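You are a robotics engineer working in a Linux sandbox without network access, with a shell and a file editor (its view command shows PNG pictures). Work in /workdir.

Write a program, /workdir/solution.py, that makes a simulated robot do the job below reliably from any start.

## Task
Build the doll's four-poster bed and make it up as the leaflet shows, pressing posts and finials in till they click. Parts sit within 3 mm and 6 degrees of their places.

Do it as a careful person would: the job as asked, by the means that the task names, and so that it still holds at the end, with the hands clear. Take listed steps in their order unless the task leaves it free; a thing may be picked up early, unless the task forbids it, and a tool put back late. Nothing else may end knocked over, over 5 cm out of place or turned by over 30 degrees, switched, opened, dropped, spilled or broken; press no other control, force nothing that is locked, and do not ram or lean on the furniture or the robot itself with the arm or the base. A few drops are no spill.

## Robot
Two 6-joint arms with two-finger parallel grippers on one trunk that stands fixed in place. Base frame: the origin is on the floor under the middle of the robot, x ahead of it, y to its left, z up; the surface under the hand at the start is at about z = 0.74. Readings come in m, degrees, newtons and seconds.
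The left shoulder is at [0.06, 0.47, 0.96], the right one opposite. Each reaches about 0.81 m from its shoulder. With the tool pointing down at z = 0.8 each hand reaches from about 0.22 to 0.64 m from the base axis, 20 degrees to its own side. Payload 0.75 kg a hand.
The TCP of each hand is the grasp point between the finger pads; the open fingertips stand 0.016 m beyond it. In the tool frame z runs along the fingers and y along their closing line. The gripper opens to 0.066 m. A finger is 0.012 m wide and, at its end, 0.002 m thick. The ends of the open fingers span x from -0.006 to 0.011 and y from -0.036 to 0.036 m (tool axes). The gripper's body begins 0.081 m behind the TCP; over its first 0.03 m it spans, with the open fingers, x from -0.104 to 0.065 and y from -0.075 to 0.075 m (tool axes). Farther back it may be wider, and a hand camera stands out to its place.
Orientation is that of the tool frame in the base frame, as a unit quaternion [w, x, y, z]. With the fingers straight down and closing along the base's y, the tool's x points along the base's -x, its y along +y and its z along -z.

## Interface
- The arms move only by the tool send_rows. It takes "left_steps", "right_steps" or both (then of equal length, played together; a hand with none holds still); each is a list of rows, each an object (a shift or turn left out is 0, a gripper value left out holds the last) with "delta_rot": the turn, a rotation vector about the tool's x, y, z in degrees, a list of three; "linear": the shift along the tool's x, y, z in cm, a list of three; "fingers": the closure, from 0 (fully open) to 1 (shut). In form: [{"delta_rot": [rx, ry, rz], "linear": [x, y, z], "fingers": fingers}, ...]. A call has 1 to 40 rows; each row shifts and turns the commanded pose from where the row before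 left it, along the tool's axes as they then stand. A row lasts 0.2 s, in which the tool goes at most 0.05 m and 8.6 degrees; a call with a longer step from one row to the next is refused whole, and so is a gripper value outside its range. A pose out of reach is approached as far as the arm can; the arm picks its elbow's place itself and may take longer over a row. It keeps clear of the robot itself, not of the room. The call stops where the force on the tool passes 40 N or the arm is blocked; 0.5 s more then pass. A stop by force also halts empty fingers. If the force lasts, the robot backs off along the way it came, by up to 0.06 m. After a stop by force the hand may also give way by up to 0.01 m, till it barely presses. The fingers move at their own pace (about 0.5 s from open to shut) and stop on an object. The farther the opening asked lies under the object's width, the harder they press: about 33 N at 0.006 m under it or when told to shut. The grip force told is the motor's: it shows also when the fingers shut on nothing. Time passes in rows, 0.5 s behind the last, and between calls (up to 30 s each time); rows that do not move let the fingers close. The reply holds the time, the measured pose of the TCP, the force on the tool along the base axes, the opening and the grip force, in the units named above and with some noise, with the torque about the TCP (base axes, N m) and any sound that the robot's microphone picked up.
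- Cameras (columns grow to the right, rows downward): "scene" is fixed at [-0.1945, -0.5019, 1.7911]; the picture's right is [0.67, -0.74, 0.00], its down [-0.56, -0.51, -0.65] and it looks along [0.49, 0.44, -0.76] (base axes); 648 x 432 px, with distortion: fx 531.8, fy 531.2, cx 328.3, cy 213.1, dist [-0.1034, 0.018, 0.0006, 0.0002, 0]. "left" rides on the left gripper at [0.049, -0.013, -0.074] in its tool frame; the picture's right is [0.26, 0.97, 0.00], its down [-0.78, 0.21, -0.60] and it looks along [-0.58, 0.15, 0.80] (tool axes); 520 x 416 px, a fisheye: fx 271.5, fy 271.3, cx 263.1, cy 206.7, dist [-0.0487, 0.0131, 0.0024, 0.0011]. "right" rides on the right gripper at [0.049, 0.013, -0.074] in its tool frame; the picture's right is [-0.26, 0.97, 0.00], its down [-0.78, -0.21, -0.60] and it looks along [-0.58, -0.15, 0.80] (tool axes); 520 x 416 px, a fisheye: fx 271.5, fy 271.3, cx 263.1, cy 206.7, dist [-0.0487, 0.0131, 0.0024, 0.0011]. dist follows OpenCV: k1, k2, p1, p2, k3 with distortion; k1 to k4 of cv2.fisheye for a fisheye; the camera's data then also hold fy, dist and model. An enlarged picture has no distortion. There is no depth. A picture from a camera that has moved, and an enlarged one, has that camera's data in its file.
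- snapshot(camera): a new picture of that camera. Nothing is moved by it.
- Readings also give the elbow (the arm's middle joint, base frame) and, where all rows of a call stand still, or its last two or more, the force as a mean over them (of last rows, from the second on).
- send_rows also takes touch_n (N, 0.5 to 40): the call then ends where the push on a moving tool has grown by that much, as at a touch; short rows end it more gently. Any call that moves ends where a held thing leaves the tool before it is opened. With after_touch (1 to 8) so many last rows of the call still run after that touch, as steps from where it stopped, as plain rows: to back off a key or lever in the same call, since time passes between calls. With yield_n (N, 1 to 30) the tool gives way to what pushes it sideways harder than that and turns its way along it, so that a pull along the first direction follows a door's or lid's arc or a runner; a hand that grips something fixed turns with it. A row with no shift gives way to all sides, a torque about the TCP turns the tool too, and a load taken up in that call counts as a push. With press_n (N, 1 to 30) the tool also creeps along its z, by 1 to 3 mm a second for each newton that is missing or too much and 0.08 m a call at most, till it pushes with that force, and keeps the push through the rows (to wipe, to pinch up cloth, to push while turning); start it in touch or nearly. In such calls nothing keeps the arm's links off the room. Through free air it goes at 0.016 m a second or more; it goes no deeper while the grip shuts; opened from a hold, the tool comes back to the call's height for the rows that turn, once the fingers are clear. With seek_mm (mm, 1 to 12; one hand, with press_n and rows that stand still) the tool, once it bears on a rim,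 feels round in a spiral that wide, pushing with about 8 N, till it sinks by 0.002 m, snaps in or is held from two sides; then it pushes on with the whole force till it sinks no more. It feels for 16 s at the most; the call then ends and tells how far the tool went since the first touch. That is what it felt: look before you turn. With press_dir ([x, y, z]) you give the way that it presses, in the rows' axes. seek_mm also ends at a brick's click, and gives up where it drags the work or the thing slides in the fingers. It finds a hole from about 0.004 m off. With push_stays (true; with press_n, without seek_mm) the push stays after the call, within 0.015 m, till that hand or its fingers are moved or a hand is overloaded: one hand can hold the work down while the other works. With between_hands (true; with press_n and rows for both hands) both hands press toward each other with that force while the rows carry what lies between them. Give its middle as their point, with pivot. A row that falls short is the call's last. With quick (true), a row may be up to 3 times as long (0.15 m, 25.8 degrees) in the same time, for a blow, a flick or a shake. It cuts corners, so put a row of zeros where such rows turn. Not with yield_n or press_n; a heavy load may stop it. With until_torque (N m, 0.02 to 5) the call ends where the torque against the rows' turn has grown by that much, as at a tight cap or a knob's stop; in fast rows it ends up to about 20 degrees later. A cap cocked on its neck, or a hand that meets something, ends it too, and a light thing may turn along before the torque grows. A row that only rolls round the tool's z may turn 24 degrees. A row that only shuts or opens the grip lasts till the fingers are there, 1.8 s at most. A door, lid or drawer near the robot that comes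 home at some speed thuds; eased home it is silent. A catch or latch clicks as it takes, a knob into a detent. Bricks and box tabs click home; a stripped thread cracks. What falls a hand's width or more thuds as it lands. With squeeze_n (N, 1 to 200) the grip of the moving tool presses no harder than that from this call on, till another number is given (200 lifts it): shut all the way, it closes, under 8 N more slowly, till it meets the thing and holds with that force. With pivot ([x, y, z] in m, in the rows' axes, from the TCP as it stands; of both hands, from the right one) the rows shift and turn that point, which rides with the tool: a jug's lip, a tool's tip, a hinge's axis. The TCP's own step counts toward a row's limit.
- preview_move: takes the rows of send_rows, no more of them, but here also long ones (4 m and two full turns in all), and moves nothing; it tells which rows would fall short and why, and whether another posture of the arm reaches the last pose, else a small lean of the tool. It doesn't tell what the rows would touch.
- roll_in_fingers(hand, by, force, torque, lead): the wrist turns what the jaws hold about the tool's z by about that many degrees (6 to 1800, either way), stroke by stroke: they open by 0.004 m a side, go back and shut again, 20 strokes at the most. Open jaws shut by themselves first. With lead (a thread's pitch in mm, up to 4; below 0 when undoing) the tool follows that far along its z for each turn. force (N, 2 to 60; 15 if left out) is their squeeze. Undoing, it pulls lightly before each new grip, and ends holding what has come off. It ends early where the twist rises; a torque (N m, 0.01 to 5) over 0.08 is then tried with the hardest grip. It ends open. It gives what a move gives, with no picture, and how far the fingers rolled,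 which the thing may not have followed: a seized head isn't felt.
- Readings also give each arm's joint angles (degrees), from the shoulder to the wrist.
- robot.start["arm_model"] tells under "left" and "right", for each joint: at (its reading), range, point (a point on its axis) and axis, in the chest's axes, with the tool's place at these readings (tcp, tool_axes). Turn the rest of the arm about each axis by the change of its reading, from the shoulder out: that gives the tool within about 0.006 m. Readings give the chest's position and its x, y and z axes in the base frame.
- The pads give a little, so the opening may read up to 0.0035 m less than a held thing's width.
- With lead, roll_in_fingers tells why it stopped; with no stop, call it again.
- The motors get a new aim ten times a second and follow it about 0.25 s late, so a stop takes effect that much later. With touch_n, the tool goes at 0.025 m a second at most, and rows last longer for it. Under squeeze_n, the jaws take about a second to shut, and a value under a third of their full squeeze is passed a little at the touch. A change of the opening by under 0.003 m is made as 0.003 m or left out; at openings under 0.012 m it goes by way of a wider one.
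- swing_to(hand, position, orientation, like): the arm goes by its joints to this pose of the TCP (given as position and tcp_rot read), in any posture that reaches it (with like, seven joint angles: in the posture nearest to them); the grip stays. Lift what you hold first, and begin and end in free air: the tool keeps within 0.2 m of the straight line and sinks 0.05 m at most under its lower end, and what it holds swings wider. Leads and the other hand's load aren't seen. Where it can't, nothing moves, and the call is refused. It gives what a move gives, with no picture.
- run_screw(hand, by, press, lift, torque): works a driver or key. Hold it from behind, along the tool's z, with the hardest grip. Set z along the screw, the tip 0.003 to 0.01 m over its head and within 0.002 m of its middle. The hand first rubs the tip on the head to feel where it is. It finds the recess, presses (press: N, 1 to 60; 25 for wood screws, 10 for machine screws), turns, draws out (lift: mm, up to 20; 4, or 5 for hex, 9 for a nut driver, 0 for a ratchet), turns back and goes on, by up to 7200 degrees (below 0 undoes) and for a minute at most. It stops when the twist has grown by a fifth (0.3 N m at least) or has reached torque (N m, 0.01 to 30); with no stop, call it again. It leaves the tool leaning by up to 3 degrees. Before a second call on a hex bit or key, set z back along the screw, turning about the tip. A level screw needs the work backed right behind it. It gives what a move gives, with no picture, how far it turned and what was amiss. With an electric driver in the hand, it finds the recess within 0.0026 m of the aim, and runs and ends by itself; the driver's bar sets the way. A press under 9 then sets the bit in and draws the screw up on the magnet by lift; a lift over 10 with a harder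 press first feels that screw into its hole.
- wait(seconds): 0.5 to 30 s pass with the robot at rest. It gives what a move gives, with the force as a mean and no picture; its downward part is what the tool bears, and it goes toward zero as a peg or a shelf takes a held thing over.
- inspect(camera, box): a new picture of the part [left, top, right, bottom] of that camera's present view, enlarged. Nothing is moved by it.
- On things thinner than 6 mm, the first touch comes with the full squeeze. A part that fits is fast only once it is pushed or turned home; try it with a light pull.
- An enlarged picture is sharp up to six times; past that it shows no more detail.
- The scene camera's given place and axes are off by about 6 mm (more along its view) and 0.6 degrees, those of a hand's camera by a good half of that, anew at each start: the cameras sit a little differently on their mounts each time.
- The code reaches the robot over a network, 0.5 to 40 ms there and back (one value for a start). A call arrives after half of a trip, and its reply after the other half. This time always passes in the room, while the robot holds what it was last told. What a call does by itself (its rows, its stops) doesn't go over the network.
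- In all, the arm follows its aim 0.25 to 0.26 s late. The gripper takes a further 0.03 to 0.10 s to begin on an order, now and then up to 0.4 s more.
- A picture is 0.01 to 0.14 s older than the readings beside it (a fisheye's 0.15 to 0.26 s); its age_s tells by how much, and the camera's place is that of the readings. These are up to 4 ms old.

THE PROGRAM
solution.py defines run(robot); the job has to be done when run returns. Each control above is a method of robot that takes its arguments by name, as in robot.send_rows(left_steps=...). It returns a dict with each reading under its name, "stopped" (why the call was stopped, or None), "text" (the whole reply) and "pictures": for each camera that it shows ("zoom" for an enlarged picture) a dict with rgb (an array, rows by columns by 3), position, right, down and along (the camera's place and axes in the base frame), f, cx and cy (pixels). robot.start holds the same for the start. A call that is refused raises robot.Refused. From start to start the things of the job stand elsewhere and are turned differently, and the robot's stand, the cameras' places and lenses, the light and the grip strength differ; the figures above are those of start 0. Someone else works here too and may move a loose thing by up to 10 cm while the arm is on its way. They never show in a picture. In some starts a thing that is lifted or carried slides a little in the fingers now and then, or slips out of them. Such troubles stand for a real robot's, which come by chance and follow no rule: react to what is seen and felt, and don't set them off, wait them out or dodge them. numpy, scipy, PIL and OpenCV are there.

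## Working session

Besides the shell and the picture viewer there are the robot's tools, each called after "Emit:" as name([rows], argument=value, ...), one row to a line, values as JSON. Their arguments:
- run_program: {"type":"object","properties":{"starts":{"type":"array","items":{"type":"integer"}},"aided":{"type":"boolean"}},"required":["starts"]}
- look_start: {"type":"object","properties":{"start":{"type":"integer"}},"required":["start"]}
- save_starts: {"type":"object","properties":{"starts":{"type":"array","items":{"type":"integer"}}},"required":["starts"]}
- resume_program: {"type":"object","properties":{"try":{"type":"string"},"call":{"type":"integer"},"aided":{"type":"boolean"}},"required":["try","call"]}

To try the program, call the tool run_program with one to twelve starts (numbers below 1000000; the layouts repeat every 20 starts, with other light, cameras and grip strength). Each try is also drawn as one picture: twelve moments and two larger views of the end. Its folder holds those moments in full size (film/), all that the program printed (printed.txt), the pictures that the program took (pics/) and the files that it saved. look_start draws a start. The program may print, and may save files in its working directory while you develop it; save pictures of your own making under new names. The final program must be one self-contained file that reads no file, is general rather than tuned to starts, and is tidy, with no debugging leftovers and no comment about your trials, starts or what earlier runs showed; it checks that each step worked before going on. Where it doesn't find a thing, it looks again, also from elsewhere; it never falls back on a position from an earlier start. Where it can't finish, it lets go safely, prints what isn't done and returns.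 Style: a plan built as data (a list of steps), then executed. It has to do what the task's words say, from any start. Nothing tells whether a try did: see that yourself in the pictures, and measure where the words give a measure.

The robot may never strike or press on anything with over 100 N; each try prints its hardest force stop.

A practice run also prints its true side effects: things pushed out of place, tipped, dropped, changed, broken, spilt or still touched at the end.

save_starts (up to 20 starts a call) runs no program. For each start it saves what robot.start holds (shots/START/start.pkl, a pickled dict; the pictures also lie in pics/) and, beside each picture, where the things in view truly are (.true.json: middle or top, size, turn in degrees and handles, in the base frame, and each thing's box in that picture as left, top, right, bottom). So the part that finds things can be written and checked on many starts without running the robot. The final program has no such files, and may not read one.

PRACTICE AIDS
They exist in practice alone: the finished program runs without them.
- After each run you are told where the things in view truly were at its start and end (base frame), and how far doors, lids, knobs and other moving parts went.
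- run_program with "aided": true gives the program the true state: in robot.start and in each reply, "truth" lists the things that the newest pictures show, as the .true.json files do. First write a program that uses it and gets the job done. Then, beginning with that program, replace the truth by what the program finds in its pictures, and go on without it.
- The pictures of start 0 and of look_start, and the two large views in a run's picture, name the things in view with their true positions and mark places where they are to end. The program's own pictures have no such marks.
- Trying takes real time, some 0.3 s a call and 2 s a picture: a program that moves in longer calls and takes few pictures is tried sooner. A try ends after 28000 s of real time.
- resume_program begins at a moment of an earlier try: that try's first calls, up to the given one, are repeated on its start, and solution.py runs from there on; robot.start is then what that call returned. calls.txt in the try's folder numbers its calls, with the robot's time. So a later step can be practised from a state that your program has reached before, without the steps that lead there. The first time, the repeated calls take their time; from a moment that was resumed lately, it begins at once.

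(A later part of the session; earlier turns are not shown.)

```bash
cd /workdir; cat src/a_math.py src/b_solid.py src/c_model.py
```

```text
import collections
import copy
import functools
import heapq
import itertools

import cv2
import numpy as np
from scipy import ndimage
from scipy.linalg import block_diag
from scipy.spatial import ConvexHull
from scipy.spatial.transform import Rotation

# ---------------------------------------------------------------- frames
MM = 1e-3
X, Y, Z = np.eye(3)


def unit(v):
    v = np.asarray(v, float)
    return v / np.maximum(np.linalg.norm(v, axis=-1, keepdims=True), 1e-12)


def norm(v):
    return np.linalg.norm(v, axis=-1)


def turn(axis, degrees):
    return Rotation.from_rotvec(unit(axis) * np.radians(degrees)).as_matrix()


def rotvec(R):
    return Rotation.from_matrix(R[:3, :3]).as_rotvec()


def frame(p=(0, 0, 0), R=np.eye(3)):
    T = np.eye(4)
    T[:3, :3], T[:3, 3] = R, p
    return T


def inv(T):
    return frame(-T[:3, :3].T @ T[:3, 3], T[:3, :3].T)


def apply(T, P):
    return np.asarray(P) @ T[:3, :3].T + T[:3, 3]


def shifted(T, d):
    return frame(T[:3, 3] + d, T[:3, :3])


def nudged(T, d):
    """T shifted by d[:3] and turned about its own origin by d[3:], both in the outer axes."""
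    return frame(T[:3, 3] + d[:3], Rotation.from_rotvec(d[3:]).as_matrix() @ T[:3, :3])


def gap(A, B):
    """The nudge that takes A to B."""
    return np.r_[B[:3, 3] - A[:3, 3], rotvec(B[:3, :3] @ A[:3, :3].T)]


def between(a, b):
    """The least rotation that takes direction a to direction b."""
    c = np.cross(a, b)
    return turn(c, np.degrees(np.arctan2(norm(c), np.dot(a, b))))


def angle(a, b):
    return np.degrees(np.arccos(np.clip(np.dot(unit(a), unit(b)), -1, 1)))


def thinned(points, spacing):
    return points[np.unique(np.round(points / spacing), axis=0, return_index=True)[1]]


def spread(mm, degrees):
    """The covariance of a pose, from its spread along and about the three axes."""
    return np.diag(np.r_[np.broadcast_to(mm, 3) * MM, np.radians(np.broadcast_to(degrees, 3))] ** 2)


# ---------------------------------------------------------------- solids and bodies
class Solid:
    """A convex piece of one material, given by its corner points in mm."""

    def __init__(self, points, material):
        self.material = material
        self.points = np.asarray(points, float) * MM
        hull = ConvexHull(self.points)
        planes = hull.equations
        self.planes = planes[np.unique(planes.round(6) + 0.0, axis=0, return_index=True)[1]]
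        face, corner = np.nonzero(hull.neighbors > np.arange(len(planes))[:, None])
        sides = np.stack([planes[face, :3], planes[hull.neighbors[face, corner], :3]], 1)
        ends = np.stack([hull.simplices[face, (corner + 1) % 3], hull.simplices[face, (corner + 2) % 3]], 1)
        real = (sides[:, 0] * sides[:, 1]).sum(1) < 0.9999
        self.ends, self.sides = self.points[ends[real]], sides[real]
        self.centre = (self.points.min(0) + self.points.max(0)) / 2
        self.half, self.radius = self.points.max(0) - self.centre, norm(self.points - self.centre).max()

    def wire(self):
        """Points along the edges."""
        return thinned(np.concatenate([np.linspace(a, b, int(norm(b - a) / 0.003) + 2) for a, b in self.ends]), 1.5 * MM)

    def heights(self, points):
        """How far each point lies outside each face."""
        return points @ self.planes[:, :3].T + self.planes[:, 3]

    def hit(self, origin, rays):
        """Where rays from origin enter the solid (inf if they miss), and the normal there."""
        slope = rays @ self.planes[:, :3].T
        slope[np.abs(slope) < 1e-9] = 1e-9
        t = -(self.planes[:, :3] @ origin + self.planes[:, 3]) / slope
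        enter = np.where(slope < 0, t, -np.inf)
        face = enter.argmax(1)
        t_in = enter[np.arange(len(rays)), face]
        inside = (t_in < np.where(slope > 0, t, np.inf).min(1)) & (t_in > 0)
        return np.where(inside, t_in, np.inf), self.planes[face, :3]


def box(x, y, z, material):
    return Solid(list(itertools.product(x, y, z)), material)


def about(middle, half):
    return middle - half, middle + half


def ring(radius, z, at=(0, 0), n=24):
    a = np.arange(n) * 2 * np.pi / n
    return np.c_[at[0] + radius * np.cos(a), at[1] + radius * np.sin(a), np.full(n, z)]


def bore(at, z, radius):
    """The dark mouth of a round hole."""
    return Solid(np.r_[ring(radius, z, at), ring(radius, z + 0.02, at)], "hole")


def turned(material, *pieces):
    """A body of revolution about z, from convex pieces of its (z, radius) outline."""
    return [Solid(np.concatenate([ring(r, z) for z, r in piece]), material) for piece in pieces]


def cushion(size, corner, edge, material):
    """A box with rounded upright corners and rounded upper and lower edges."""
    points = []
    for a, b in itertools.product(np.radians(np.arange(0, 91, 22.5)), np.radians([0, 30, 60, 90])):
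        r = corner - edge + edge * np.cos(b)
        points.append([size[0] / 2 - corner + r * np.cos(a), size[1] / 2 - corner + r * np.sin(a),
                       size[2] / 2 - edge + edge * np.sin(b)])
    signs = np.array(list(itertools.product((-1, 1), repeat=3)))
    return Solid((np.array(points)[:, None] * signs).reshape(-1, 3) + [0, 0, size[2] / 2], material)


class Body:
    """Solids that move together. `local` is their pose on the parent, or on the board if there is none."""

    def __init__(self, solids=(), local=np.eye(4), parent=None):
        self.solids, self.local, self.parent = solids, local, parent

    @property
    def pose(self):
        return self.parent.pose @ self.local if self.parent else self.local

    def rides_on(self, other):
        return self is other or bool(self.parent and self.parent.rides_on(other))


def cast(bodies, origin, rays):
    """For each ray: the distance to the first solid, its material and normal, and its body's number."""
    depth, normal = np.full(len(rays), np.inf), np.zeros((len(rays), 3))
    material, owner = np.full(len(rays), "", "U10"), np.full(len(rays), -1)
    for number, body in enumerate(bodies):
        R = body.pose[:3, :3]
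        o, d = apply(inv(body.pose), origin), rays @ R
        centres = np.array([s.centre for s in body.solids]) - o
        radii = np.array([s.radius for s in body.solids])
        near = (centres ** 2).sum(1)[:, None] - (centres @ d.T) ** 2 < radii[:, None] ** 2
        for solid, row in zip(body.solids, near):
            i = np.flatnonzero(row)
            if len(i):
                t, n = solid.hit(o, d[i])
                first = t < depth[i]
                i = i[first]
                depth[i], normal[i], material[i], owner[i] = t[first], n[first] @ R.T, solid.material, number
    return depth, material, normal, owner


class Obstacles:
    """Bodies as they stand now, made ready for testing others against them."""

    def __init__(self, bodies):
        self.pieces = [(solid, pose) for body in bodies for pose in [body.pose] for solid in body.solids if solid.material != "hole"]
        poses = np.array([pose for _, pose in self.pieces]).reshape(-1, 4, 4)
        centres, halves = (np.reshape([getattr(solid, name) for solid, _ in self.pieces], (-1, 3, 1)) for name in ("centre", "half"))
        self.centres = (poses[:, :3, :3] @ centres)[..., 0] + poses[:, :3, 3]
        self.halves = (np.abs(poses[:, :3, :3]) @ halves)[..., 0]

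    def clearance(self, bodies, enough, least=-np.inf):
        """How far the bodies keep from these, up to `enough`; the search ends once it is under `least`."""
        other, result = Obstacles(bodies), enough
        apart = (np.abs(other.centres[:, None] - self.centres) - other.halves[:, None] - self.halves).max(-1)
        for i, j in sorted(zip(*np.nonzero(apart < enough)), key=apart.__getitem__):
            (a, A), (b, B) = other.pieces[i], self.pieces[j]
            D = inv(B) @ A
            if b.heights(apply(D, a.points)).min(0).max() < result > a.heights(apply(inv(D), b.points)).min(0).max():
                result = min(result, b.heights(apply(D, a.wire)).max(1).min(), a.heights(apply(inv(D), b.wire)).max(1).min())
                if result < least:
                    break
        return result

    def clear(self, bodies, margin):
        return self.clearance(bodies, margin, margin) >= margin


# ---------------------------------------------------------------- the kit, in mm
# The board's frame: origin in the middle of the mat's top, x away from the robot, z up.
SIDES = (-1, 1)
TABLE_Z, FLOOR_Z, DECK_Z, SLOT_Z, FRAME_Z = -9.0, 17.6, 39.0, 49.2, 50.0
BOARD_HALF = np.array([160, 390]) * MM
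BED_X = 75.0
SOCKETS = [(BED_X + 36 * a, 68.0 * b) for a in (1, -1) for b in SIDES]
POST_HOLDERS = [(95.0, -165.0 - 58 * k) for k in range(4)]
FINIAL_STANDS = [(-115.0, a * y) for a in SIDES for y in (275.0, 330.0)]
PANEL_HOLDERS = {"headboard": (-110.0, 185.0), "footboard": (-110.0, -185.0)}


def board_solids():
    solids = [box((-160, 160), (-390, 390), (TABLE_Z, -0.01), "pine"), box((-160, 160), (-390, 390), (-0.01, 0), "mat")]
    for x, y in PANEL_HOLDERS.values():
        solids.append(box(about(x, 8.2), about(y, 33.8), (0, 13), "pine"))
    for x, y in FINIAL_STANDS:
        solids += [box(about(x, 9.6), about(y, 9.6), (0, 8), "pine"), bore((x, y), 8, 3.7)]
    for x, y in POST_HOLDERS:
        solids += [box(about(x, 10.5), about(y, 10.5), (0, 11.6), "pine"), bore((x, y), 11.6, 4.3)]
    return solids


def bed_solids():
    """The bed's frame on its plate, which stands loose on the mat; it starts out with its origin on the board's."""
    solids = [box((-25, 133), (-105, 105), (0, FLOOR_Z), "pine"), box(about(BED_X, 29.5), (-61, 61), (36.9, DECK_Z), "pine")]
    for x, y in SOCKETS:
        solids += [box(about(x, 6.95), about(y, 6.95), (FLOOR_Z, FRAME_Z), "mahogany"), bore((x, y), FRAME_Z, 4.26)]
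    for a in SIDES:
        solids += [box(about(BED_X, 29.05), about(68 * a, 6.95), (34.4, SLOT_Z), "mahogany"),
                   box(about(BED_X, 27.65), about(68 * a, 2.4), (SLOT_Z, SLOT_Z + 0.02), "hole"),
                   box(about(BED_X + 32.25 * a, 2.75), (-61.05, 61.05), (36.9, 47.2), "mahogany"),
                   box(about(BED_X, 32), about(54.8 * a, 3.3), (FLOOR_Z, 36.9), "mahogany")]
    return solids


def surround_solids():
    """The table, its brink, over which a thing may stick out, and the room that the leaflet takes up."""
    leaflet = [(x, y, z) for x, z in [(180, TABLE_Z), (390, 260), (390, TABLE_Z)] for y in (-270, 270)]
    return [box((-184, 420), (-600, 600), (-50, TABLE_Z), "table"), box((-215, -184), (-600, 600), (-50, TABLE_Z), "brink"),
            Solid(leaflet, "")]


def trundle_solids():
    nose = [(x, a * y, z) for x, y, top in [(36.4, 49.2, 16.2), (41, 45.6, 13.6)] for a in SIDES for z in (0, top)]
    solids = [box((-27, -23.7), (-52, 52), (0.5, 17.5), "mahogany"), box((-23.7, -21.2), (-46.3, 46.3), (0, 16.2), "pine"),
              box((-21.2, 36.4), (-46.3, 46.3), (0, 1.8), "pine"), Solid(nose, "pine"),
              *(box((-23.7, 36.4), about(47.75 * a, 1.45), (0, 16.2), "pine") for a in SIDES)]
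    for piece in ([(-41, 3.6), (-39.6, 5), (-35, 5), (-33, 2.3)], [(-33, 2.3), (-27, 2.3)]):
        solids.append(Solid(np.concatenate([ring(r, x) for x, r in piece])[:, [2, 0, 1]] + [0, 0, 9.3], "brass"))
    return solids


def panel_solids(height, arch):
    outline = [(-1, 0), (1, 0)] + [(a, height - arch * a * a) for a in np.linspace(-1, 1, 9)]
    return [Solid([(x, 26.8 * a, z) for x in (-2, 2) for a, z in outline], "panel")]


def quilt_solids():
    patches = [((-10.25, 10.25), (30.75, 40.6)), ((10.25, 20.5), (20.5, 30.75)), ((-20.5, -10.25), (20.5, 30.75)),
               ((20.5, 27.6), (10.25, 20.5)), ((-27.6, -20.5), (10.25, 20.5))]
    return [cushion((56, 82, 9), 9, 3.3, "patchwork"),
            *(box(x, a * np.array(y), (3, 9.02), "rose") for x, y in patches for a in SIDES)]


def canopy_solids():
    solids = [box((-34.1, 34.1), (-2.9, 2.9), (0.5, 16.9), "mahogany")]
    for a in SIDES:
        solids += [box(about(36 * a, 1.9), (-61.55, 61.55), (0.5, 16), "mahogany"),
                   box((-29.55, 29.55), about(68 * a, 1.9), (0.5, 16), "mahogany")]
        for b in SIDES:
            solids += [box(about(36 * a, 6.45), about(68 * b, 6.45), (0, 17), "mahogany"),
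                       bore((36 * a, 68 * b), 17, 3.62)]
    return solids


SHAPES = {
    "bed": bed_solids(),
    "trundle": trundle_solids(),
    "headboard": panel_solids(56, 6.7),
    "footboard": panel_solids(34, 6.2),
    "mattress": [cushion((56, 119, 18), 9, 3.5, "ticking")],
    "pillow": [cushion((44, 26, 12), 8, 3.5, "linen")],
    "quilt": quilt_solids(),
    "canopy": canopy_solids(),
    "post": turned("mahogany", [(0, 2.5), (2.5, 3.7), (11.5, 3.7)], [(11.5, 6.3), (17, 6.3), (19.5, 4.1)],
                   [(19.5, 4.1), (29, 5.9), (37, 5.9), (45.5, 4)], [(45.5, 4), (48.5, 5.8), (51.5, 5.8), (54.5, 4.4)],
                   [(54.5, 4.4), (64, 5.3), (82, 5.2), (102, 3.9)], [(102, 3.9), (105.5, 6), (109.5, 6)],
                   [(109.5, 2.9), (115, 2.9), (117.5, 1.5)]),
    "finial": turned("brass", [(0, 1.7), (2.3, 3), (7.2, 3)], [(7.2, 5.4), (9.2, 5.4), (11, 3.4)],
                     [(11, 3.4), (13.3, 5.9), (20.5, 5.9), (24, 3.7), (26.3, 0.7)]),
}

FLAT, ON_ITS_SIDE, ON_ITS_FACE = np.eye(4), frame(6 * MM * Z, turn(Y, 90)), frame(2 * MM * Z, turn(Y, 90))
Kind = collections.namedtuple("Kind", "rests yaw_period yaw_step lopsided")
KINDS = {
    "trundle": Kind([FLAT], 360, 12, False),
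    "canopy": Kind([FLAT], 180, 6, False),
    "quilt": Kind([FLAT], 180, 12, False),
    "mattress": Kind([FLAT], 180, 9, False),
    "pillow": Kind([FLAT], 180, 15, False),
    "finial": Kind([ON_ITS_SIDE], 360, 30, True),
    "post": Kind([ON_ITS_SIDE], 360, 8, True),
    "headboard": Kind([ON_ITS_FACE], 360, 12, True),
    "footboard": Kind([ON_ITS_FACE], 360, 12, True),
}
```

```bash
cd /workdir; cat src/d_vision.py src/e_kin.py
```

```text
# ---------------------------------------------------------------- pictures
# Mean and spread of log(R/G), log(G/B) and log brightness of each material, taken against the mat's.
COLOURS = {
    "mat": ((0.0, 0.0, -0.05), (0.04, 0.045, 0.3)),
    "table": ((0.09, 0.09, 0.4), (0.05, 0.06, 0.3)),
    "pine": ((0.30, 0.50, -0.15), (0.07, 0.13, 0.5)),
    "mahogany": ((0.56, 0.45, -0.8), (0.13, 0.17, 0.5)),
    "panel": ((0.52, 0.3, -0.7), (0.14, 0.3, 0.5)),
    "hole": ((0.45, 0.4, -1.8), (0.25, 0.3, 0.55)),
    "brass": ((0.32, 1.0, -0.5), (0.11, 0.33, 0.6)),
    "black": ((0.08, 0.08, -1.5), (0.11, 0.13, 0.5)),
    "ticking": ((0.04, 0.04, 0.2), (0.07, 0.07, 0.35)),
    "linen": ((0.09, 0.07, 0.45), (0.05, 0.06, 0.25)),
    "patchwork": ((0.08, 0.1, 0.35), (0.11, 0.08, 0.3)),
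    "rose": ((0.58, -0.03, 0.1), (0.11, 0.08, 0.35)),
}


def tones(rgb):
    logs = np.log(np.asarray(rgb, np.float32) + 6)
    return np.stack([logs[..., 0] - logs[..., 1], logs[..., 1] - logs[..., 2], logs.mean(-1)], -1)


def likeness(tone, material, shade=0):
    """From 0 to 1: how much a tone looks like the material, which may lie in so deep a shade."""
    mean, spread = COLOURS[material]
    off = tone - mean
    dimmed = np.clip(-off[..., 2:], 0, shade)
    return 1 / (1 + ((((off + dimmed * Z) / spread / (1 + 0.6 * dimmed)) ** 2).sum(-1) / 7) ** 3)


class View:
    """A picture. Its camera's pose on the board is that of the body `camera`."""

    def __init__(self, picture, camera):
        self.camera = camera
        self.rgb = cv2.GaussianBlur(picture["rgb"].astype(np.float32), (0, 0), 0.7)
        self.size = np.array(self.rgb.shape[1::-1])
        self.f = np.array([picture["f"], picture.get("fy", picture["f"])])
        self.c = np.array([picture["cx"], picture["cy"]])
        self.lens = [*picture["dist"][::-1], 1] if picture.get("model") == "fisheye" else None
        self.mat = None

    def reduced(self, factor):
        view = copy.copy(self)
        view.size = np.round(self.size * min(factor, 1)).astype(int)
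        view.rgb = cv2.resize(self.rgb, view.size.tolist(), interpolation=cv2.INTER_AREA)
        view.f, view.c = self.f * view.size / self.size, (self.c + 0.5) * view.size / self.size - 0.5
        return view

    def held_still(self):
        """The same picture, with its camera's pose fixed as it is known now."""
        view = copy.copy(self)
        view.camera = Body(local=self.camera.pose)
        return view

    @property
    def origin(self):
        return self.camera.pose[:3, 3]

    def project(self, points):
        C = apply(inv(self.camera.pose), points)
        if self.lens is None:
            return C[..., :2] / np.maximum(C[..., 2:], 1e-4) * self.f + self.c
        off = np.minimum(np.arctan2(norm(C[..., :2]), C[..., 2]), 1.5)
        return unit(C[..., :2]) * (off * np.polyval(self.lens, off * off))[..., None] * self.f + self.c

    def rays(self, pixels):
        x = (pixels - self.c) / self.f
        off = np.arctan(norm(x))
        for _ in range(0 if self.lens is None else 6):
            off = norm(x) / np.polyval(self.lens, off * off)
        return np.c_[unit(x) * np.sin(off)[:, None], np.cos(off)] @ self.camera.pose[:3, :3].T

    def shows(self, pixels, margin=4):
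        inside = (pixels > margin).all(-1) & (pixels < self.size - 1 - margin).all(-1)
        return inside if self.lens is None else inside & (norm(pixels - self.c) < self.f[0] - margin)

    def colour(self, pixels):
        pixels = pixels.astype(np.float32)
        return cv2.remap(self.rgb, pixels[..., 0], pixels[..., 1], cv2.INTER_LINEAR, borderMode=cv2.BORDER_REPLICATE)

    def tone(self, pixels):
        return tones(self.colour(pixels)) - self.mat

    def balance(self, bodies, known=None):
        """Take the mat's tone from the picture; `known` is its tone in this camera's earlier ones."""
        grid = np.stack(np.meshgrid(*[np.linspace(5, s - 6, 48) for s in self.size]), -1).reshape(-1, 2)
        grid = grid[self.shows(grid)]
        tone = tones(self.colour(grid[None])[0])
        material = cast(bodies, self.origin, self.rays(grid))[1]
        if known is None:
            greys = tone[(material == "mat") & (tone[:, 2] > 4) & (norm(tone[:, :2]) < 0.25)]
            if len(greys) >= 20:
                bluest = greys[np.argsort(greys[:, :2].sum(1))[:len(greys) // 2]]
                self.mat = np.median(bluest, 0)
            return
        levels = []
        for name, offset in (("mat", 0), ("pine", -0.05)):
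            mean, spread = COLOURS[name]
            fits = (material == name) & (norm((tone - known - mean)[:, :2] / spread[:2]) < 1.5) & (tone[:, 2] > 3.9)
            levels = np.r_[levels, tone[fits, 2] - offset]
        self.mat = np.r_[known[:2], np.median(levels) if len(levels) >= 20 else known[2]]


def outline(view, bodies, fitted, spacing):
    """Points on the edges of the fitted bodies that this view should show, and what lies on their two sides."""
    origin, found = view.origin, []
    for number, body in enumerate(bodies):
        if body not in fitted:
            continue
        local = apply(inv(body.pose), origin)
        for solid in body.solids:
            facing = np.einsum("esk,ek->es", solid.sides, local - solid.ends[:, 0]) > 0
            crease = facing.all(1) & ((solid.sides[:, 0] * solid.sides[:, 1]).sum(1) < 0.5)
            ends = apply(body.pose, solid.ends[(facing[:, 0] != facing[:, 1]) | crease])
            along = ends[:, 1] - ends[:, 0]
            sight = ends.mean(1) - origin
            counts = norm(np.cross(along, unit(sight))) / norm(sight) * view.f[0] / spacing + 1e-9
            marks = np.arange(0.5, counts.sum())
            i = np.searchsorted(np.cumsum(counts), marks)
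            share = (np.cumsum(counts)[i] - marks) / counts[i]
            found.append(np.c_[ends[i, 1] - share[:, None] * along[i], unit(along[i]), np.full(len(i), number)])
    found = np.concatenate(found)
    found = found[view.shows(view.project(found[:, :3]), 6)]
    points, pixels = found[:, :3], view.project(found[:, :3])
    normals = unit(view.project(points + 1e-4 * found[:, 3:6]) - pixels)[:, ::-1] * [1, -1]
    probes = np.concatenate([pixels + k * normals for k in (-2, 2, -0.1, 0.1)])
    depth, material, face, _ = (a.reshape(4, len(points), *a.shape[1:]) for a in cast(bodies, origin, view.rays(probes)))
    beyond = depth[2:] - norm(points - origin)
    good = (beyond.min(0) > -2 * MM) & (np.abs(beyond).min(0) < 2 * MM) & (material[:2] == material[2:]).all(0)
    for a, b in ((0, 1), (2, 3)):
        good &= (material[a] != material[b]) | ((face[a] * face[b]).sum(1) < 0.5)
    return points[good], pixels[good], normals[good], material[:2, good], found[good, 6].astype(int)


def find_edges(view, pixels, normals, materials, reach):
    """How far along its normal each edge lies in the picture, and how sure that is (0 to 1)."""
    steps = np.arange(-reach - 2.5, reach + 2.6, 0.5)
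    line = pixels[:, None] + steps[:, None] * normals[:, None]
    along = (normals[:, ::-1] * [1, -1])[:, None]
    profile = np.mean([view.colour(line + k * along) for k in (-1.5, 0, 1.5)], 0)
    slope = norm(profile[:, 2:] - profile[:, :-2])
    tone = tones(profile) - view.mat
    match = np.ones((2, *tone.shape[:2]))
    for side, name in itertools.product((0, 1), set(materials.ravel()) & set(COLOURS)):
        rows = materials[side] == name
        match[side, rows] = likeness(tone[rows], name, 0.8)
    before, after = match[0, :, :-10], match[1, :, 10:]
    plain = np.isin(materials, ("", "mat", "table", "brink"))[:, :, None]
    agree = np.maximum(before, 0.25 * plain[0]) * np.maximum(after, 0.25 * plain[1])
    agree *= view.shows(line[:, 5:-5], 3)
    for side, shift in ((0, slice(None, -10)), (1, slice(10, None))):
        expected = np.isin(materials[side], ("black", "hole", "mahogany", "panel"))[:, None]
        agree *= np.where(expected, 1, 1 - 0.6 * likeness(tone[:, shift], "black"))
    left, middle, right = slope[:, 3:-5], slope[:, 4:-4], slope[:, 5:-3]
    sure = agree * ((middle > left) & (middle >= right)) * middle ** 2 / (middle ** 2 + 60)
    best = (sure * np.sqrt(middle) * np.exp(-(steps[5:-5] / reach) ** 2)).argmax(1)
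    a, b, c, sure = (v[np.arange(len(best)), best] for v in (left, middle, right, sure))
    sure = sure * np.where(materials[0] == materials[1], 0.4, 1)
    return steps[5:-5][best] + np.clip(0.25 * (a - c) / np.minimum(a - 2 * b + c, -1e-6), -0.5, 0.5), sure


def fit(views, bodies, fitted, unknowns, reaches):
    """Move the unknown poses till the fitted bodies' edges lie on those in the pictures.

    unknowns maps a body to the covariance of its present pose; reaches are the search widths in
    degrees, round by round. Gives each unknown's new covariance, and for each fitted body the
    number of its edge points that were found and that were looked for.
    """
    nodes = list(unknowns)
    prior = {node: node.local for node in nodes}
    stiffness = block_diag(*(np.linalg.inv(unknowns[node]) for node in nodes))
    for width in np.radians(reaches):
        found = [np.zeros((0, len(stiffness) + 4))]
        for view in (view.reduced(7 / (width * view.f[0])) for view in views):
            reach = max(width * view.f[0], 2.5)
            points, pixels, normals, materials, owner = outline(view, bodies, fitted, 4)
            if not len(points):
                continue
            offset, sure = find_edges(view, pixels, normals, materials, reach)
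            push = np.stack([((view.project(points + 1e-5 * e) - pixels) * normals).sum(1) for e in np.eye(3)], 1) * 1e5
            columns = [offset, sure, owner, np.full(len(points), reach)]
            for node in nodes:
                moves = np.array([body.rides_on(node) for body in bodies])[owner] - 1.0 * view.camera.rides_on(node)
                axes = node.parent.pose[:3, :3] if node.parent else np.eye(3)
                columns.append(moves[:, None] * np.c_[push @ axes, np.cross(points - node.pose[:3, 3], push) @ axes])
            found.append(np.column_stack(columns))
        found = np.concatenate(found)
        (offsets, weights, owners, reach), rows = found[:, :4].T, found[:, 4:]
        pull = stiffness @ np.concatenate([gap(node.local, prior[node]) for node in nodes])
        step = np.zeros(len(pull))
        for share in np.geomspace(0.7, 0.2, 5):
            scale = np.maximum(share * reach, 0.7)
            weight = weights / (1 + ((offsets - rows @ step) / scale) ** 2) ** 2 / (1 + scale ** 2) / 2
            information = rows.T @ (rows * weight[:, None]) + stiffness
            step = np.linalg.solve(information, rows.T @ (weight * offsets) + pull)
        for k, node in enumerate(nodes):
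            node.local = nudged(node.local, step[6 * k:6 * k + 6])
    hits = (np.abs(offsets - rows @ step) < np.maximum(0.35 * reach, 1.2)) & (weights > 0.12)
    counts = {body: (int(hits[owners == n].sum()), int((owners == n).sum()))
              for n, body in enumerate(bodies) if body in fitted}
    covariance = np.linalg.inv(information)
    return {node: covariance[6 * k:6 * k + 6, 6 * k:6 * k + 6] for k, node in enumerate(nodes)}, counts


# ---------------------------------------------------------------- the arms' geometry
# Joints: waist, shoulder, elbow, forearm roll, wrist pitch, wrist roll; in radians, about z or y of the link before.
HANDS = ("left", "right")
SHOULDERS = {"left": np.array([0.06, 0.47, 0.96]), "right": np.array([0.06, -0.47, 0.96])}
AXES = np.array([Z, Y, Y, Z, Y, Z])
LINKS = np.array([[0, 0, 0], [0.0595, 0, 0.3], [0, 0, 0.2], [0, 0, 0.1], [0, 0, 0.0697], [0, 0, 0.13]])
LIMITS = np.radians([[-85, 85], [-60, 68], [19, 165], [-160, 160], [9, 122], [-170, 170]])
LINK_MASSES = np.array([0, 0.79, 0.32, 0.41, 0.12, 0.71])


def link_frames(hand, q):
    """For each joint, the pose of its link in the base frame; the last is the tool's."""
    frames, p, R = [], SHOULDERS[hand], np.eye(3)
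    for axis, link, c, s in zip(AXES, LINKS, np.cos(q), np.sin(q)):
        R = R @ (np.array([[c, 0, s], [0, 1, 0], [-s, 0, c]]) if axis[1] else np.array([[c, -s, 0], [s, c, 0], [0, 0, 1]]))
        frames.append(frame(p, R))
        p = p + R @ link
    return np.array([*frames, frame(p, R)])


def chain(hand, q):
    """The joints' points and axes, and the tool's pose, in the base frame."""
    frames = link_frames(hand, q)
    return frames[:6, :3, 3], np.einsum("jab,jb->ja", frames[:6, :3, :3], AXES), frames[6]


def tool_pose(hand, q):
    return link_frames(hand, q)[6]


def jacobian(hand, q):
    points, axes, tool = chain(hand, q)
    return np.r_[np.cross(axes, tool[:3, 3] - points).T, axes.T]


def gravity_torques(hand, q):
    points, axes, tool = chain(hand, q)
    ends = np.r_[points[1:], [tool[:3, 3] - 0.04 * tool[:3, 2]]]
    middles = 0.35 * points + 0.65 * ends
    return np.array([axes[j] @ np.cross(LINK_MASSES[j:] @ (middles[j:] - points[j]), -9.81 * Z) for j in range(6)])


def joints_for(hand, T):
    """The joint angles for one tool pose or an array of them; NaN where it is too far."""
    x, y, h = np.moveaxis(T[..., :3, 3] - (LINKS[4, 2] + LINKS[5, 2]) * T[..., :3, 2] - SHOULDERS[hand], -1, 0)
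    upper, fore, kink = norm(LINKS[1]), LINKS[2, 2] + LINKS[3, 2], np.arctan2(LINKS[1, 0], LINKS[1, 2])
    cosine = (x * x + y * y + h * h - upper ** 2 - fore ** 2) / (2 * upper * fore)
    waist, fold = np.arctan2(y, x), np.arccos(np.where(np.abs(cosine) > 1, np.nan, cosine))
    lean = np.arctan2(np.hypot(x, y), h) - np.arctan2(fore * np.sin(fold), upper + fore * cosine)
    c, s, cw, sw = np.cos(lean + fold), np.sin(lean + fold), np.cos(waist), np.sin(waist)
    forearm = np.stack([c * cw, c * sw, -s, -sw, cw, 0 * c, s * cw, s * sw, c], -1).reshape(*np.shape(c), 3, 3)
    W = forearm @ T[..., :3, :3]
    return np.stack([waist, lean - kink, fold + kink, np.arctan2(W[..., 1, 2], W[..., 0, 2]),
                     np.arccos(np.clip(W[..., 2, 2], -1, 1)), np.arctan2(W[..., 2, 1], -W[..., 2, 0])], -1)


def slack(q):
    """How many degrees the joints have left to their limits; below 0 where out of reach."""
    return np.degrees(np.nan_to_num(np.minimum(q - LIMITS[:, 0], LIMITS[:, 1] - q), nan=-1.0).min(-1))


# The hand, in mm of the tool's frame.
TIP, PADS = np.array([3.4, 0, 16]) * MM, np.array([3.2, 0, 12]) * MM
FULL_OPENING = 66 * MM


def camera_mount(hand):
    a = 1 if hand == "left" else -1
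    axes = np.c_[[a * 0.256, 0.9666, 0], [-0.776, a * 0.206, -0.597], [-0.577, a * 0.153, 0.802]]
    return frame(np.array([48.8, -a * 13, -74.2]) * MM, Rotation.from_matrix(axes).as_matrix())


def finger_solids(side):
    """A shut finger's tip and its root."""
    sections = [(16, -1.54, 8.34, -0.13, 1.73), (-28, -17.56, 16.92, 4.39, 21.58), (-33, -19.4, 17.9, 4.9, 23.5),
                (-50, -27, 28, 6.7, 26.3), (-81, -21, 21, 7.5, 28)]
    corners = [[(x, side * y, s[0]) for x in s[1:3] for y in s[3:]] for s in sections]
    return [Solid(np.concatenate(corners[:2]), "black"), Solid(np.concatenate(corners[1:]), "black")]


@functools.cache
def palm_solids(hand):
    """What lies behind the fingers, with some mm to spare: rail, motor, the two cameras."""
    side = -13 if hand == "left" else 13
    mount = [(-36, -112), (-36, -138), (-78, -143), (-119, -121), (-107, -90), (-70, -106)]
    cube = [(20, -94), (50, -100), (71, -82), (60, -66), (38, -79), (20, -84)]
    return [box((-26, 26), (-79, 79), (-104, -77), "black"), box((-41, 35), (-34, 34), (-104, -80), "black"),
            box((-41, 30), (-38, 38), (-215, -104), "black"),
            Solid([(x, y, z) for x, z in mount for y in (-27, 27)], "black"),
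            Solid([(x, y, z) for x, z in cube for y in about(side, 14)], "black")]


def hand_figure(hand, T, opening):
    """The bodies of a hand at this pose: two fingers and the palm."""
    return [*(Body(FINGERS[side], T @ frame(side * opening / 2 * Y)) for side in SIDES), Body(palm_solids(hand), T)]


FINGERS = {side: finger_solids(side) for side in SIDES}
LIMB_SOLIDS = {1: [box((-30, 85), (-52, 52), (-30, 330), "black")], 2: [box((-28, 28), (-42, 42), (-30, 320), "black")]}
```

```bash
cd /workdir; cat src/f_arm.py
```

```text
# ---------------------------------------------------------------- an arm: what it reads, where it is, how it moves
class Trouble(Exception):
    """Something did not go as meant."""


class Offsets:
    """How the tool's true pose on the board follows from the joint readings; learnt from the pictures.

    The state holds five errors for each joint (fixed, by load, two by angle, and one that holds only
    near the present posture), then nudges of the arm's foot and of the tool.
    """
    NEARBY = np.radians(0.2)

    def __init__(self, hand):
        self.hand, self.base = hand, np.eye(4)
        self.state, self.posture = np.zeros(42), np.zeros(6)
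        joints = np.radians(np.r_[[2] * 6, 0, 0.12, 0.3, 0.4, 0.4, 0.1, [0.3] * 12])
        self.covariance = block_diag(np.diag(joints ** 2), np.eye(6) * self.NEARBY ** 2,
                                     spread((12, 12, 6), (0.3, 0.3, 1)), spread(0.5, 0.4))

    def fading(self, q):
        return np.r_[np.ones(24), np.full(6, np.exp(-norm(q - self.posture) / np.radians(40))), np.ones(12)]

    def terms(self, q):
        return np.hstack([np.diag(t) for t in (np.ones(6), gravity_torques(self.hand, q), np.sin(q), np.cos(q), np.ones(6))])

    def foot(self):
        shoulder = frame(SHOULDERS[self.hand])
        return self.base @ nudged(shoulder, self.state[30:36]) @ inv(shoulder)

    def joint_errors(self, q):
        return self.terms(q) @ (self.state * self.fading(q))[:30]

    def pose(self, q):
        return self.foot() @ tool_pose(self.hand, q + self.joint_errors(q)) @ nudged(np.eye(4), self.state[36:])

    def rough_joints(self, T):
        return joints_for(self.hand, inv(self.foot()) @ T @ inv(nudged(np.eye(4), self.state[36:])))

    def joints(self, T):
        q = rough = self.rough_joints(T)
        for _ in range(3):
            q = rough - self.joint_errors(q)
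        return q

    def linearised(self, q):
        T, fading = tool_pose(self.hand, q), self.fading(q)
        lever = np.eye(6)
        lever[:3, 3:] = np.cross(np.eye(3), T[:3, 3] - SHOULDERS[self.hand]).T
        effect = np.c_[jacobian(self.hand, q) @ self.terms(q), lever, block_diag(T[:3, :3], T[:3, :3])]
        effect = block_diag(self.base[:3, :3], self.base[:3, :3]) @ effect
        return effect, self.covariance * np.outer(fading, fading) + np.diag((1 - fading ** 2) * self.NEARBY ** 2)

    def doubt(self, q):
        """The covariance of the pose at these readings."""
        effect, covariance = self.linearised(q)
        return effect @ covariance @ effect.T + spread(0.15, 0.03)

    def learn(self, q, pose, doubt):
        """Take in that the pictures narrowed the pose at these readings to this, with that covariance."""
        prior = self.doubt(q)
        effect, covariance = self.linearised(q)
        gain = covariance @ effect.T @ np.linalg.inv(prior)
        self.state, self.posture = self.state * self.fading(q), q
        for _ in range(2):
            self.state = self.state + gain @ gap(self.pose(q), pose)
        self.covariance = covariance - gain @ (prior - doubt) @ gain.T * 0.98


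class Lead:
    """How far each joint's command has to lie ahead of it, against sag and friction; learnt while moving."""
    SAG, FRICTION = np.radians([[0, 0.16, 0.15, 0.15, 0.15, 0], [0.35, 0.67, 0.48, 0.17, 0.15, 0.27]])

    def __init__(self, hand):
        self.hand, self.state = hand, np.r_[np.zeros(6), self.SAG, self.FRICTION]
        self.covariance = np.diag(np.radians(np.repeat([0.1, 0.06, 0.1], 6)) ** 2)

    def terms(self, q, way):
        return np.c_[np.eye(6), np.diag(-gravity_torques(self.hand, q)), np.diag(way + np.zeros(6))]

    def at(self, q, way):
        return self.terms(q, way) @ self.state

    def scatter(self, q):
        """The covariance with which the joints take a new command."""
        to_joints = np.linalg.inv(jacobian(self.hand, q))
        return to_joints @ spread(0.33, 0.14) @ to_joints.T + np.radians(0.03) ** 2 * np.eye(6)

    def learn(self, q, aim, way, travel):
        drift = np.radians(np.repeat([0.01 + 0.08 * min(travel, 1), 0, 0.005 + 0.03 * min(travel, 1)], 6))
        self.covariance += np.diag(drift ** 2)
        moved = way != 0
        terms = self.terms(q, way)[moved]
        gain = self.covariance @ terms.T @ np.linalg.inv(terms @ self.covariance @ terms.T + self.scatter(q)[moved][:, moved])
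        self.state += gain @ np.clip((aim - q)[moved] - terms @ self.state, *np.radians([-0.6, 0.6]))
        self.covariance -= gain @ terms @ self.covariance
        self.state[12:] = np.clip(self.state[12:], np.radians(0.05), self.FRICTION + np.radians(0.4))


class Arm:
    STIFFNESS = np.degrees([3.0, 4.6, 4.0, 1.0, 1.9, 0.5])
    DRAWS = np.random.default_rng(0).standard_normal((100, 6))

    def __init__(self, robot, hand):
        self.robot, self.hand, self.side = robot, hand, 1 if hand == "left" else -1
        self.signs = np.where(AXES[:, 2] == 1, -self.side, 1)
        self.offsets, self.lead = Offsets(hand), Lead(hand)
        self.tool = Body(palm_solids(hand))
        self.camera = Body(local=camera_mount(hand), parent=self.tool)
        self.whole, self.mat_tone = View(robot.start["pictures"][hand], self.camera), None
        self.tips = [Body(FINGERS[side][:1], parent=self.tool) for side in SIDES]
        roots = [Body(FINGERS[side][1:], parent=tip) for side, tip in zip(SIDES, self.tips)]
        self.bodies = [self.tool, *self.tips, *roots]
        self.other, self.held, self.clicked, self.aim = None, None, False, None
        self.read(robot.start)

    def read(self, reply):
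        """Take the readings: the joints are refined by the tool's position, which is given more finely."""
        q = np.radians(np.delete(reply[self.hand + "_joint angles"], 2)) * self.signs
        miss = reply[self.hand + "_position"] - tool_pose(self.hand, q)[:3, 3]
        J = jacobian(self.hand, q)[:3]
        self.q = q + J.T @ np.linalg.solve(J @ J.T + 0.1 ** 2 * np.eye(3), miss)
        self.opening = reply[self.hand + "_width"]
        self.update()

    def update(self):
        self.tool.local = self.offsets.pose(self.q)
        for side, tip in zip(SIDES, self.tips):
            tip.local = frame(side * self.opening / 2 * Y)

    def call(self, control, **arguments):
        reply = control(**arguments)
        self.read(reply)
        self.other.read(reply)
        self.clicked |= any(sound in str(reply.get("heard")) for sound in ("click", "snap"))
        return reply

    @property
    def pose(self):
        return self.tool.local

    def doubt(self):
        return self.offsets.doubt(self.q)

    def learn(self, doubt):
        self.offsets.learn(self.q, self.pose, doubt)
        self.update()

    def limbs(self, q):
        frames = self.offsets.foot() @ link_frames(self.hand, q + self.offsets.joint_errors(q))
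        return [Body(solids, frames[j]) for j, solids in LIMB_SOLIDS.items()]

    def figure(self, q):
        """The bodies of the arm and of what it holds, as they would stand at these joint angles."""
        T = self.offsets.pose(q)
        bodies = hand_figure(self.hand, T, self.opening) + self.limbs(q)
        return bodies + [Body(self.held.solids, T @ self.held.local)] if self.held else bodies

    def take_command(self):
        """Set the command to where the arm stands, so that it is known again."""
        aim = self.q + self.lead.at(self.q, 0)
        T = tool_pose(self.hand, aim)
        x, y, z, w = Rotation.from_matrix(T[:3, :3]).as_quat().tolist()
        self.call(self.robot.swing_to, hand=self.hand, position=T[:3, 3].tolist(), orientation=[w, x, y, z],
                  like=np.insert(np.degrees(aim) * self.signs, 2, 0).tolist())
        self.aim = aim

    def send(self, aims, rest=1):
        """Take the command through these joint angles, a row for each, or more where they lie far apart."""
        rows = []
        for aim in np.clip(aims, LIMITS[:, 0] - np.radians(3), LIMITS[:, 1] + np.radians(2)):
            for count in itertools.count(1):
                poses = [tool_pose(self.hand, q) for q in np.linspace(self.aim, aim, count + 1)]
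                steps = [inv(A) @ B for A, B in zip(poses, poses[1:])]
                if all(norm(D[:3, 3]) < 0.048 and norm(rotvec(D)) < np.radians(8.4) for D in steps):
                    break
            rows += [{"linear": (100 * D[:3, 3]).tolist(), "delta_rot": np.degrees(rotvec(D)).tolist()} for D in steps]
            self.aim = aim
        rows += [{} for _ in range(rest)]
        for start in range(0, len(rows), 40):
            reply = self.call(self.robot.send_rows, **{self.hand + "_steps": rows[start:start + 40]})
            if reply["stopped"] or "out of reach" in reply["text"]:
                self.take_command()
                raise Trouble(f"the {self.hand} arm stopped: {reply['stopped'] or 'out of reach'}")

    def follow(self, path, free=True):
        """Move the joints through these angles. Moves in free air teach the lead."""
        start, anchor, way, aims = self.q, self.q, np.zeros(6), []
        for q in path:
            going = np.abs(q - anchor) > np.radians(0.03)
            way, anchor = np.where(going, np.sign(q - anchor), way), np.where(going, q, anchor)
            aims.append(q + self.lead.at(q, way))
        self.send(aims)
        if free:
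            self.lead.learn(self.q, self.aim, way, norm(self.q - start))

    def straight(self, T, step):
        """Joint angles along the straight way to a pose on the board."""
        way = gap(self.pose, T)
        count = int(max(norm(way[:3]), 0.2 * norm(way[3:])) / step) + 1
        path = np.array([self.offsets.joints(nudged(self.pose, way * k / count)) for k in range(1, count + 1)])
        if slack(path).min() < -3:
            raise Trouble(f"the {self.hand} arm cannot reach there")
        return path

    def move(self, T, step=8 * MM, free=True):
        self.follow(self.straight(T, step), free)

    def jacobian_at(self, point):
        """How the joints move a point of the tool (in its frame), in the board's axes."""
        J = jacobian(self.hand, self.q + self.offsets.joint_errors(self.q))
        J = block_diag(self.offsets.base[:3, :3], self.offsets.base[:3, :3]) @ J
        J[:3] += np.cross(J[3:].T, self.pose[:3, :3] @ point).T
        return J

    def settle(self, T, point, size, within, tries=6):
        """Bring a point of the tool (in its frame) to where it lies in pose T; gives the miss that is left.

        A turn counts as the shift that it gives at this size, and height counts less than the level directions.
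        Of all sets of joints, that one is moved which friction and scatter leave the best chance.
        """
        weights, least = np.array([1, 1, 0.4, size, size, size]), np.inf
        for attempt in range(tries + 1):
            miss = weights * gap(self.pose @ frame(point), T @ frame(point))
            least = min(least, norm(miss))
            if attempt == 3 and least > 2.5 * MM:
                raise Trouble(f"something is in the {self.hand} hand's way")
            if norm(miss) < within or attempt == tries:
                return norm(miss)
            J = weights[:, None] * self.jacobian_at(point)
            noise = self.DRAWS @ np.linalg.cholesky(self.lead.scatter(self.q) + np.radians(0.04) ** 2 * np.eye(6)).T
            play, options = self.lead.state[12:], []
            for use, share in itertools.product(list(itertools.product((0, 1), repeat=6))[1:], (0.6, 1)):
                A = J * use
                step = share * np.linalg.solve(A.T @ A + 0.015 ** 2 * np.eye(6), A.T @ miss)
                command = step + np.sign(step) * (np.abs(step) > np.radians(0.03)) * play + noise
                options.append((norm(miss - (command - np.clip(command, -play, play)) @ J.T).mean(), step))
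            self.follow([self.q + min(options, key=lambda option: option[0])[1]])

    def press(self, T, point, force):
        """Bear on pose T, so that a point of the tool (in its frame) pushes with this force."""
        q = self.offsets.joints(T)
        if slack(q) < -3:
            raise Trouble(f"the {self.hand} arm cannot press there")
        aim = q + self.lead.at(q, 0) + self.jacobian_at(point)[:3].T @ force / self.STIFFNESS
        count = int(norm(self.jacobian_at(point)[:3] @ (aim - self.aim)) / (3 * MM)) + 1
        self.send(np.linspace(self.aim, aim, count + 1)[1:], rest=3)

    def relax(self):
        """Take the load off, staying where the arm is."""
        self.send(np.linspace(self.aim, self.q + self.lead.at(self.q, 0), 4)[1:])

    def grip(self, opening, squeeze=200):
        rows = [{"fingers": float(np.clip(1 - opening / FULL_OPENING, 0, 1))}]
        self.call(self.robot.send_rows, **{self.hand + "_steps": rows}, squeeze_n=squeeze)

    def picture(self, box=None):
        if box is None:
            reply = self.robot.snapshot(camera=self.hand)
        else:
            reply = self.robot.inspect(camera=self.hand, box=[int(edge) for edge in box])
        return View(next(iter(reply["pictures"].values())), self.camera)

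    def close_up(self, points, margin=10):
        """A picture that is enlarged round these points of the board."""
        size = self.whole.size
        pixels = np.clip(self.whole.project(points), 0, size)
        half = np.clip(np.ptp(pixels, axis=0) / 2 + margin, 40, 170)
        half = np.maximum(half, 0.7 * half.max())
        middle = np.clip((pixels.min(0) + pixels.max(0)) / 2, half, size - half)
        return self.picture(np.r_[middle - half, middle + half])
```

```bash
cd /workdir; cat src/g_find.py
```

```text
# ---------------------------------------------------------------- finding things whose place is not known
CELL = 1.6 * MM
SPAN = np.array([way for way in itertools.product((-1, 0, 1), repeat=3) if np.abs(way).sum() == 2])
GROUNDS = ("mat", "table", "brink")
ROUGHLY, CLOSELY = (4, 3, 2, 1.2, 0.7, 0.4), (1.3, 0.7, 0.35, 0.2)


def edge_field(image):
    """Each edge's strength, pointing at twice its angle, so that its two ways agree."""
    dx, dy = (cv2.Sobel(image, cv2.CV_32F, *order, scale=1 / 8).reshape(*image.shape[:2], -1) for order in ((1, 0), (0, 1)))
    return np.stack([(dx * dx - dy * dy).sum(-1), (2 * dx * dy).sum(-1)], -1)


class Overhead:
    """A square of a picture, laid flat on the board, with the bodies that are known blanked out."""

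    def __init__(self, view, bodies, centre, half):
        self.eye, self.centre, self.cells = view.origin, np.r_[centre[:2], 0], int(half / CELL)
        steps = np.arange(-self.cells, self.cells + 1) * CELL
        points = self.centre + np.stack([*np.meshgrid(steps, steps), np.zeros((len(steps),) * 2)], -1)
        view = view.reduced(1.5 * norm(self.centre - self.eye) / CELL / view.f[0])
        pixels = view.project(points)
        self.tone = view.tone(pixels).astype(np.float32)
        material = cast(bodies, self.eye, unit(points[::2, ::2] - self.eye).reshape(-1, 3))[1].reshape(self.cells + 1, -1)
        material = material.repeat(2, 0).repeat(2, 1)[:-1, :-1]
        self.free = view.shows(pixels) & ndimage.binary_erosion(np.isin(material, GROUNDS), border_value=1)
        self.ground = material
        field = edge_field(self.tone * np.float32([2, 1.5, 1]))
        self.edges = field / (norm(field) + 0.06 ** 2)[..., None]
        ripple = cv2.medianBlur(np.abs(self.tone[..., 2] - cv2.GaussianBlur(self.tone[..., 2], (0, 0), 1.2)), 5)
        self.striped = 1 - 1 / (1 + (ndimage.grey_opening(ripple, 9) / 0.012) ** 4)

    def looks_like(self, material):
        grain = {"ticking": self.striped, "linen": 1 - self.striped, "mat": 1 - self.striped, "table": 1 - self.striped}
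        return likeness(self.tone, material) * grain.get(material, 1)

    def draw(self, solids, pose, reach, value):
        """A picture of this size round the middle, with each solid filled with its value."""
        image = np.zeros((2 * reach + 1,) * 2, np.uint8)
        for solid in sorted(solids, key=lambda solid: apply(pose, solid.points)[:, 2].max()):
            points = apply(pose, solid.points)
            flat = self.eye + (points - self.eye) * (self.eye[2] / (self.eye[2] - points[:, 2:]))
            cells = (flat - self.centre)[:, :2] / CELL + reach
            cv2.fillConvexPoly(image, cv2.convexHull((16 * cells).astype(np.int32)), value(solid), shift=4)
        return image

    def blank(self, body):
        self.free &= cv2.dilate(self.draw(body.solids, body.pose, self.cells, lambda solid: 1), np.ones((3, 3))) == 0

    def search(self, solids, rest, yaws, count):
        """The likeliest poses of these solids, lying as in `rest` and turned by any of the yaws, with their scores."""
        solids = [solid for solid in solids if solid.material != "hole"]
        corners = apply(rest, np.concatenate([solid.points for solid in solids]))
        middle = (corners.min(0) + corners.max(0)) / 2

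        def pose_at(spot, yaw):
            return frame(self.eye + (spot - self.eye) * (1 - middle[2] / self.eye[2]), turn(Z, yaw)) @ shifted(rest, -middle)

        materials = sorted({solid.material for solid in solids})
        ground = np.where(self.ground == "mat", self.looks_like("mat"), self.looks_like("table"))
        inner = sum(ndimage.binary_erosion(self.free & (self.ground == name), iterations=2) for name in GROUNDS)
        maps = [cv2.GaussianBlur((self.edges[..., k] * inner).astype(np.float32), (0, 0), 1.2) for k in (0, 1)]
        maps += [((self.looks_like(material) - 0.5 * ground) * self.free).astype(np.float32) for material in materials]
        reach, scores = int(1.2 * norm(corners - middle).max() / CELL) + 4, []
        for yaw in yaws:
            stencil = self.draw(solids, pose_at(self.centre, yaw), reach, lambda solid: materials.index(solid.material) + 1)
            shape = (stencil > 0).astype(np.float32)
            rim = cv2.dilate(shape, np.ones((7, 7))) - cv2.dilate(shape, np.ones((3, 3)))
            edges = edge_field(cv2.GaussianBlur(shape, (0, 0), 0.8))
            kernels = [1.5 * edges[..., k] / norm(edges).sum() for k in (0, 1)]
            kernels += [(own / max(own.sum(), 1) - 0.6 * rim / rim.sum()) / len(materials)
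                        for own in (stencil == k + 1 for k in range(len(materials)))]
            scores.append(sum(cv2.filter2D(a, -1, b.astype(np.float32), borderType=cv2.BORDER_CONSTANT)
                              for a, b in zip(maps, kernels)))
        best, turned_by = np.max(scores, 0), np.argmax(scores, 0)
        peaks = np.argwhere(best == ndimage.maximum_filter(best, max(reach // 2, 9)))
        peaks = peaks[np.argsort(-best[tuple(peaks.T)])[:count]]
        return [(best[i, j], pose_at(self.centre + CELL * np.array([j - self.cells, i - self.cells, 0]), yaws[turned_by[i, j]]))
                for i, j in peaks]


class Part(Body):
    """A piece of the kit. `doubt` is the covariance of its local pose, `merit` how well it was last seen."""

    def __init__(self, kind, pose=np.eye(4)):
        super().__init__(SHAPES[kind], pose)
        self.kind, self.doubt, self.merit, self.placed = kind, spread(1, 1), 0, False
        self.corners = np.concatenate([solid.points for solid in self.solids])
        self.middle = (self.corners.min(0) + self.corners.max(0)) / 2

    @property
    def centre(self):
        return apply(self.pose, self.middle)

    @property
    def marks(self):
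        """A dozen points that span the part."""
        return apply(self.pose, self.corners[np.unique((self.corners @ SPAN.T).argmax(0))])

    @property
    def carried(self):
        return self.parent is not None and not self.placed

    def unsure(self, mm, degrees):
        """A covariance for the part's pose, from how far it may be shifted, and turned about its middle or the grip."""
        pivot = PADS - self.local[:3, 3] if self.carried else self.local[:3, :3] @ self.middle
        lever = np.eye(6)
        lever[:3, 3:] = np.cross(np.eye(3), pivot)
        return lever @ spread(mm, degrees) @ lever.T


def colour_match(view, bodies, part):
    """How well the picture's colours fit the part where it should show, and on how many points."""
    pixels = view.project(apply(part.pose, part.corners))
    grid = np.stack(np.meshgrid(*np.linspace(pixels.min(0), pixels.max(0), 24).T), -1).reshape(-1, 2)
    grid = grid[view.shows(grid)]
    if not len(grid):
        return 0, 0
    _, material, _, owner = cast(bodies, view.origin, view.rays(grid))
    tone, own = view.tone(grid[None])[0], owner == bodies.index(part)
    return sum(likeness(tone[own & (material == name)], name).sum() for name in set(material[own])), own.sum()


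def merit(views, bodies, part, counts):
    """From 0 to 1: how well the pictures bear out that the part is there."""
    hits, total = counts[part]
    match, points = np.sum([colour_match(view, bodies, part) for view in views], 0)
    return hits / (total + 3) * (0.5 + 0.5 * match / (points + 1))


def best_fit(views, bodies, part, starts, reaches):
    """Fit a part from each of several (pose, spread in mm, spread in degrees, weight), and leave it at the best."""
    bodies, results = [*(body for body in bodies if body is not part), part], []
    for part.local, mm, degrees, weight in starts:
        doubts, counts = fit(views, bodies, [part], {part: part.unsure(mm, degrees)}, reaches)
        results.append((weight * merit(views, bodies, part, counts), part.local, doubts[part]))
    part.merit, part.local, part.doubt = max(results, key=lambda result: result[0])


def ways_to_lie(part, pose, eye):
    """Starts for fitting a part that was seen about here: on the mat, on the table, or leaning between them."""
    middle, corners = apply(pose, part.middle), apply(pose, part.corners)
    beyond = (np.abs(corners[:, :2]) - BOARD_HALF).max(0)
    lowered = (middle - eye) / (eye - middle)[2] * -TABLE_Z * MM
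    poses = [pose, frame(middle, turn(Z, 180)) @ shifted(pose, -middle)] if KINDS[part.kind].lopsided else [pose]
    starts = []
    for start in poses:
        if (np.abs(middle[:2]) < BOARD_HALF + 6 * MM).all():
            starts.append((start, (5, 5, 0.3), (0.5, 0.5, 12), 1))
        if (np.abs(middle[:2]) > BOARD_HALF).any():
            starts.append((shifted(start, lowered), (5, 5, 0.3), (0.5, 0.5, 12), 1))
        if (np.abs(middle[:2]) > BOARD_HALF - 7 * MM).any():
            outward = np.sign(middle) * np.eye(3)[beyond.argmax()]
            for tilt in np.degrees(np.array([1, 2]) * -TABLE_Z * MM / np.ptp(corners @ outward)):
                leaning = frame(middle + 0.4 * lowered, turn(np.cross(Z, outward), min(tilt, 45))) @ shifted(start, -middle)
                starts.append((leaning, (5, 5, 2), 8, 0.95))
    return starts


def detect(view, overhead, bodies, kind, count):
    """Up to so many parts of this kind that a picture shows, the likeliest first."""
    yaws = range(0, KINDS[kind].yaw_period, KINDS[kind].yaw_step)
    seen = [entry for rest in KINDS[kind].rests for entry in overhead.search(SHAPES[kind], rest, yaws, count + 1)]
    found = []
    for score, pose in sorted(seen, key=lambda entry: -entry[0])[:count + 1]:
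        if score > 0.6:
            part = Part(kind)
            best_fit([view], bodies, part, ways_to_lie(part, pose, view.origin), (1.5, 1, 0.6, 0.35))
            part.merit *= score
            found.append(part)
    return sorted((part for part in found if part.merit > 0.3), key=lambda part: -part.merit)[:count]
```

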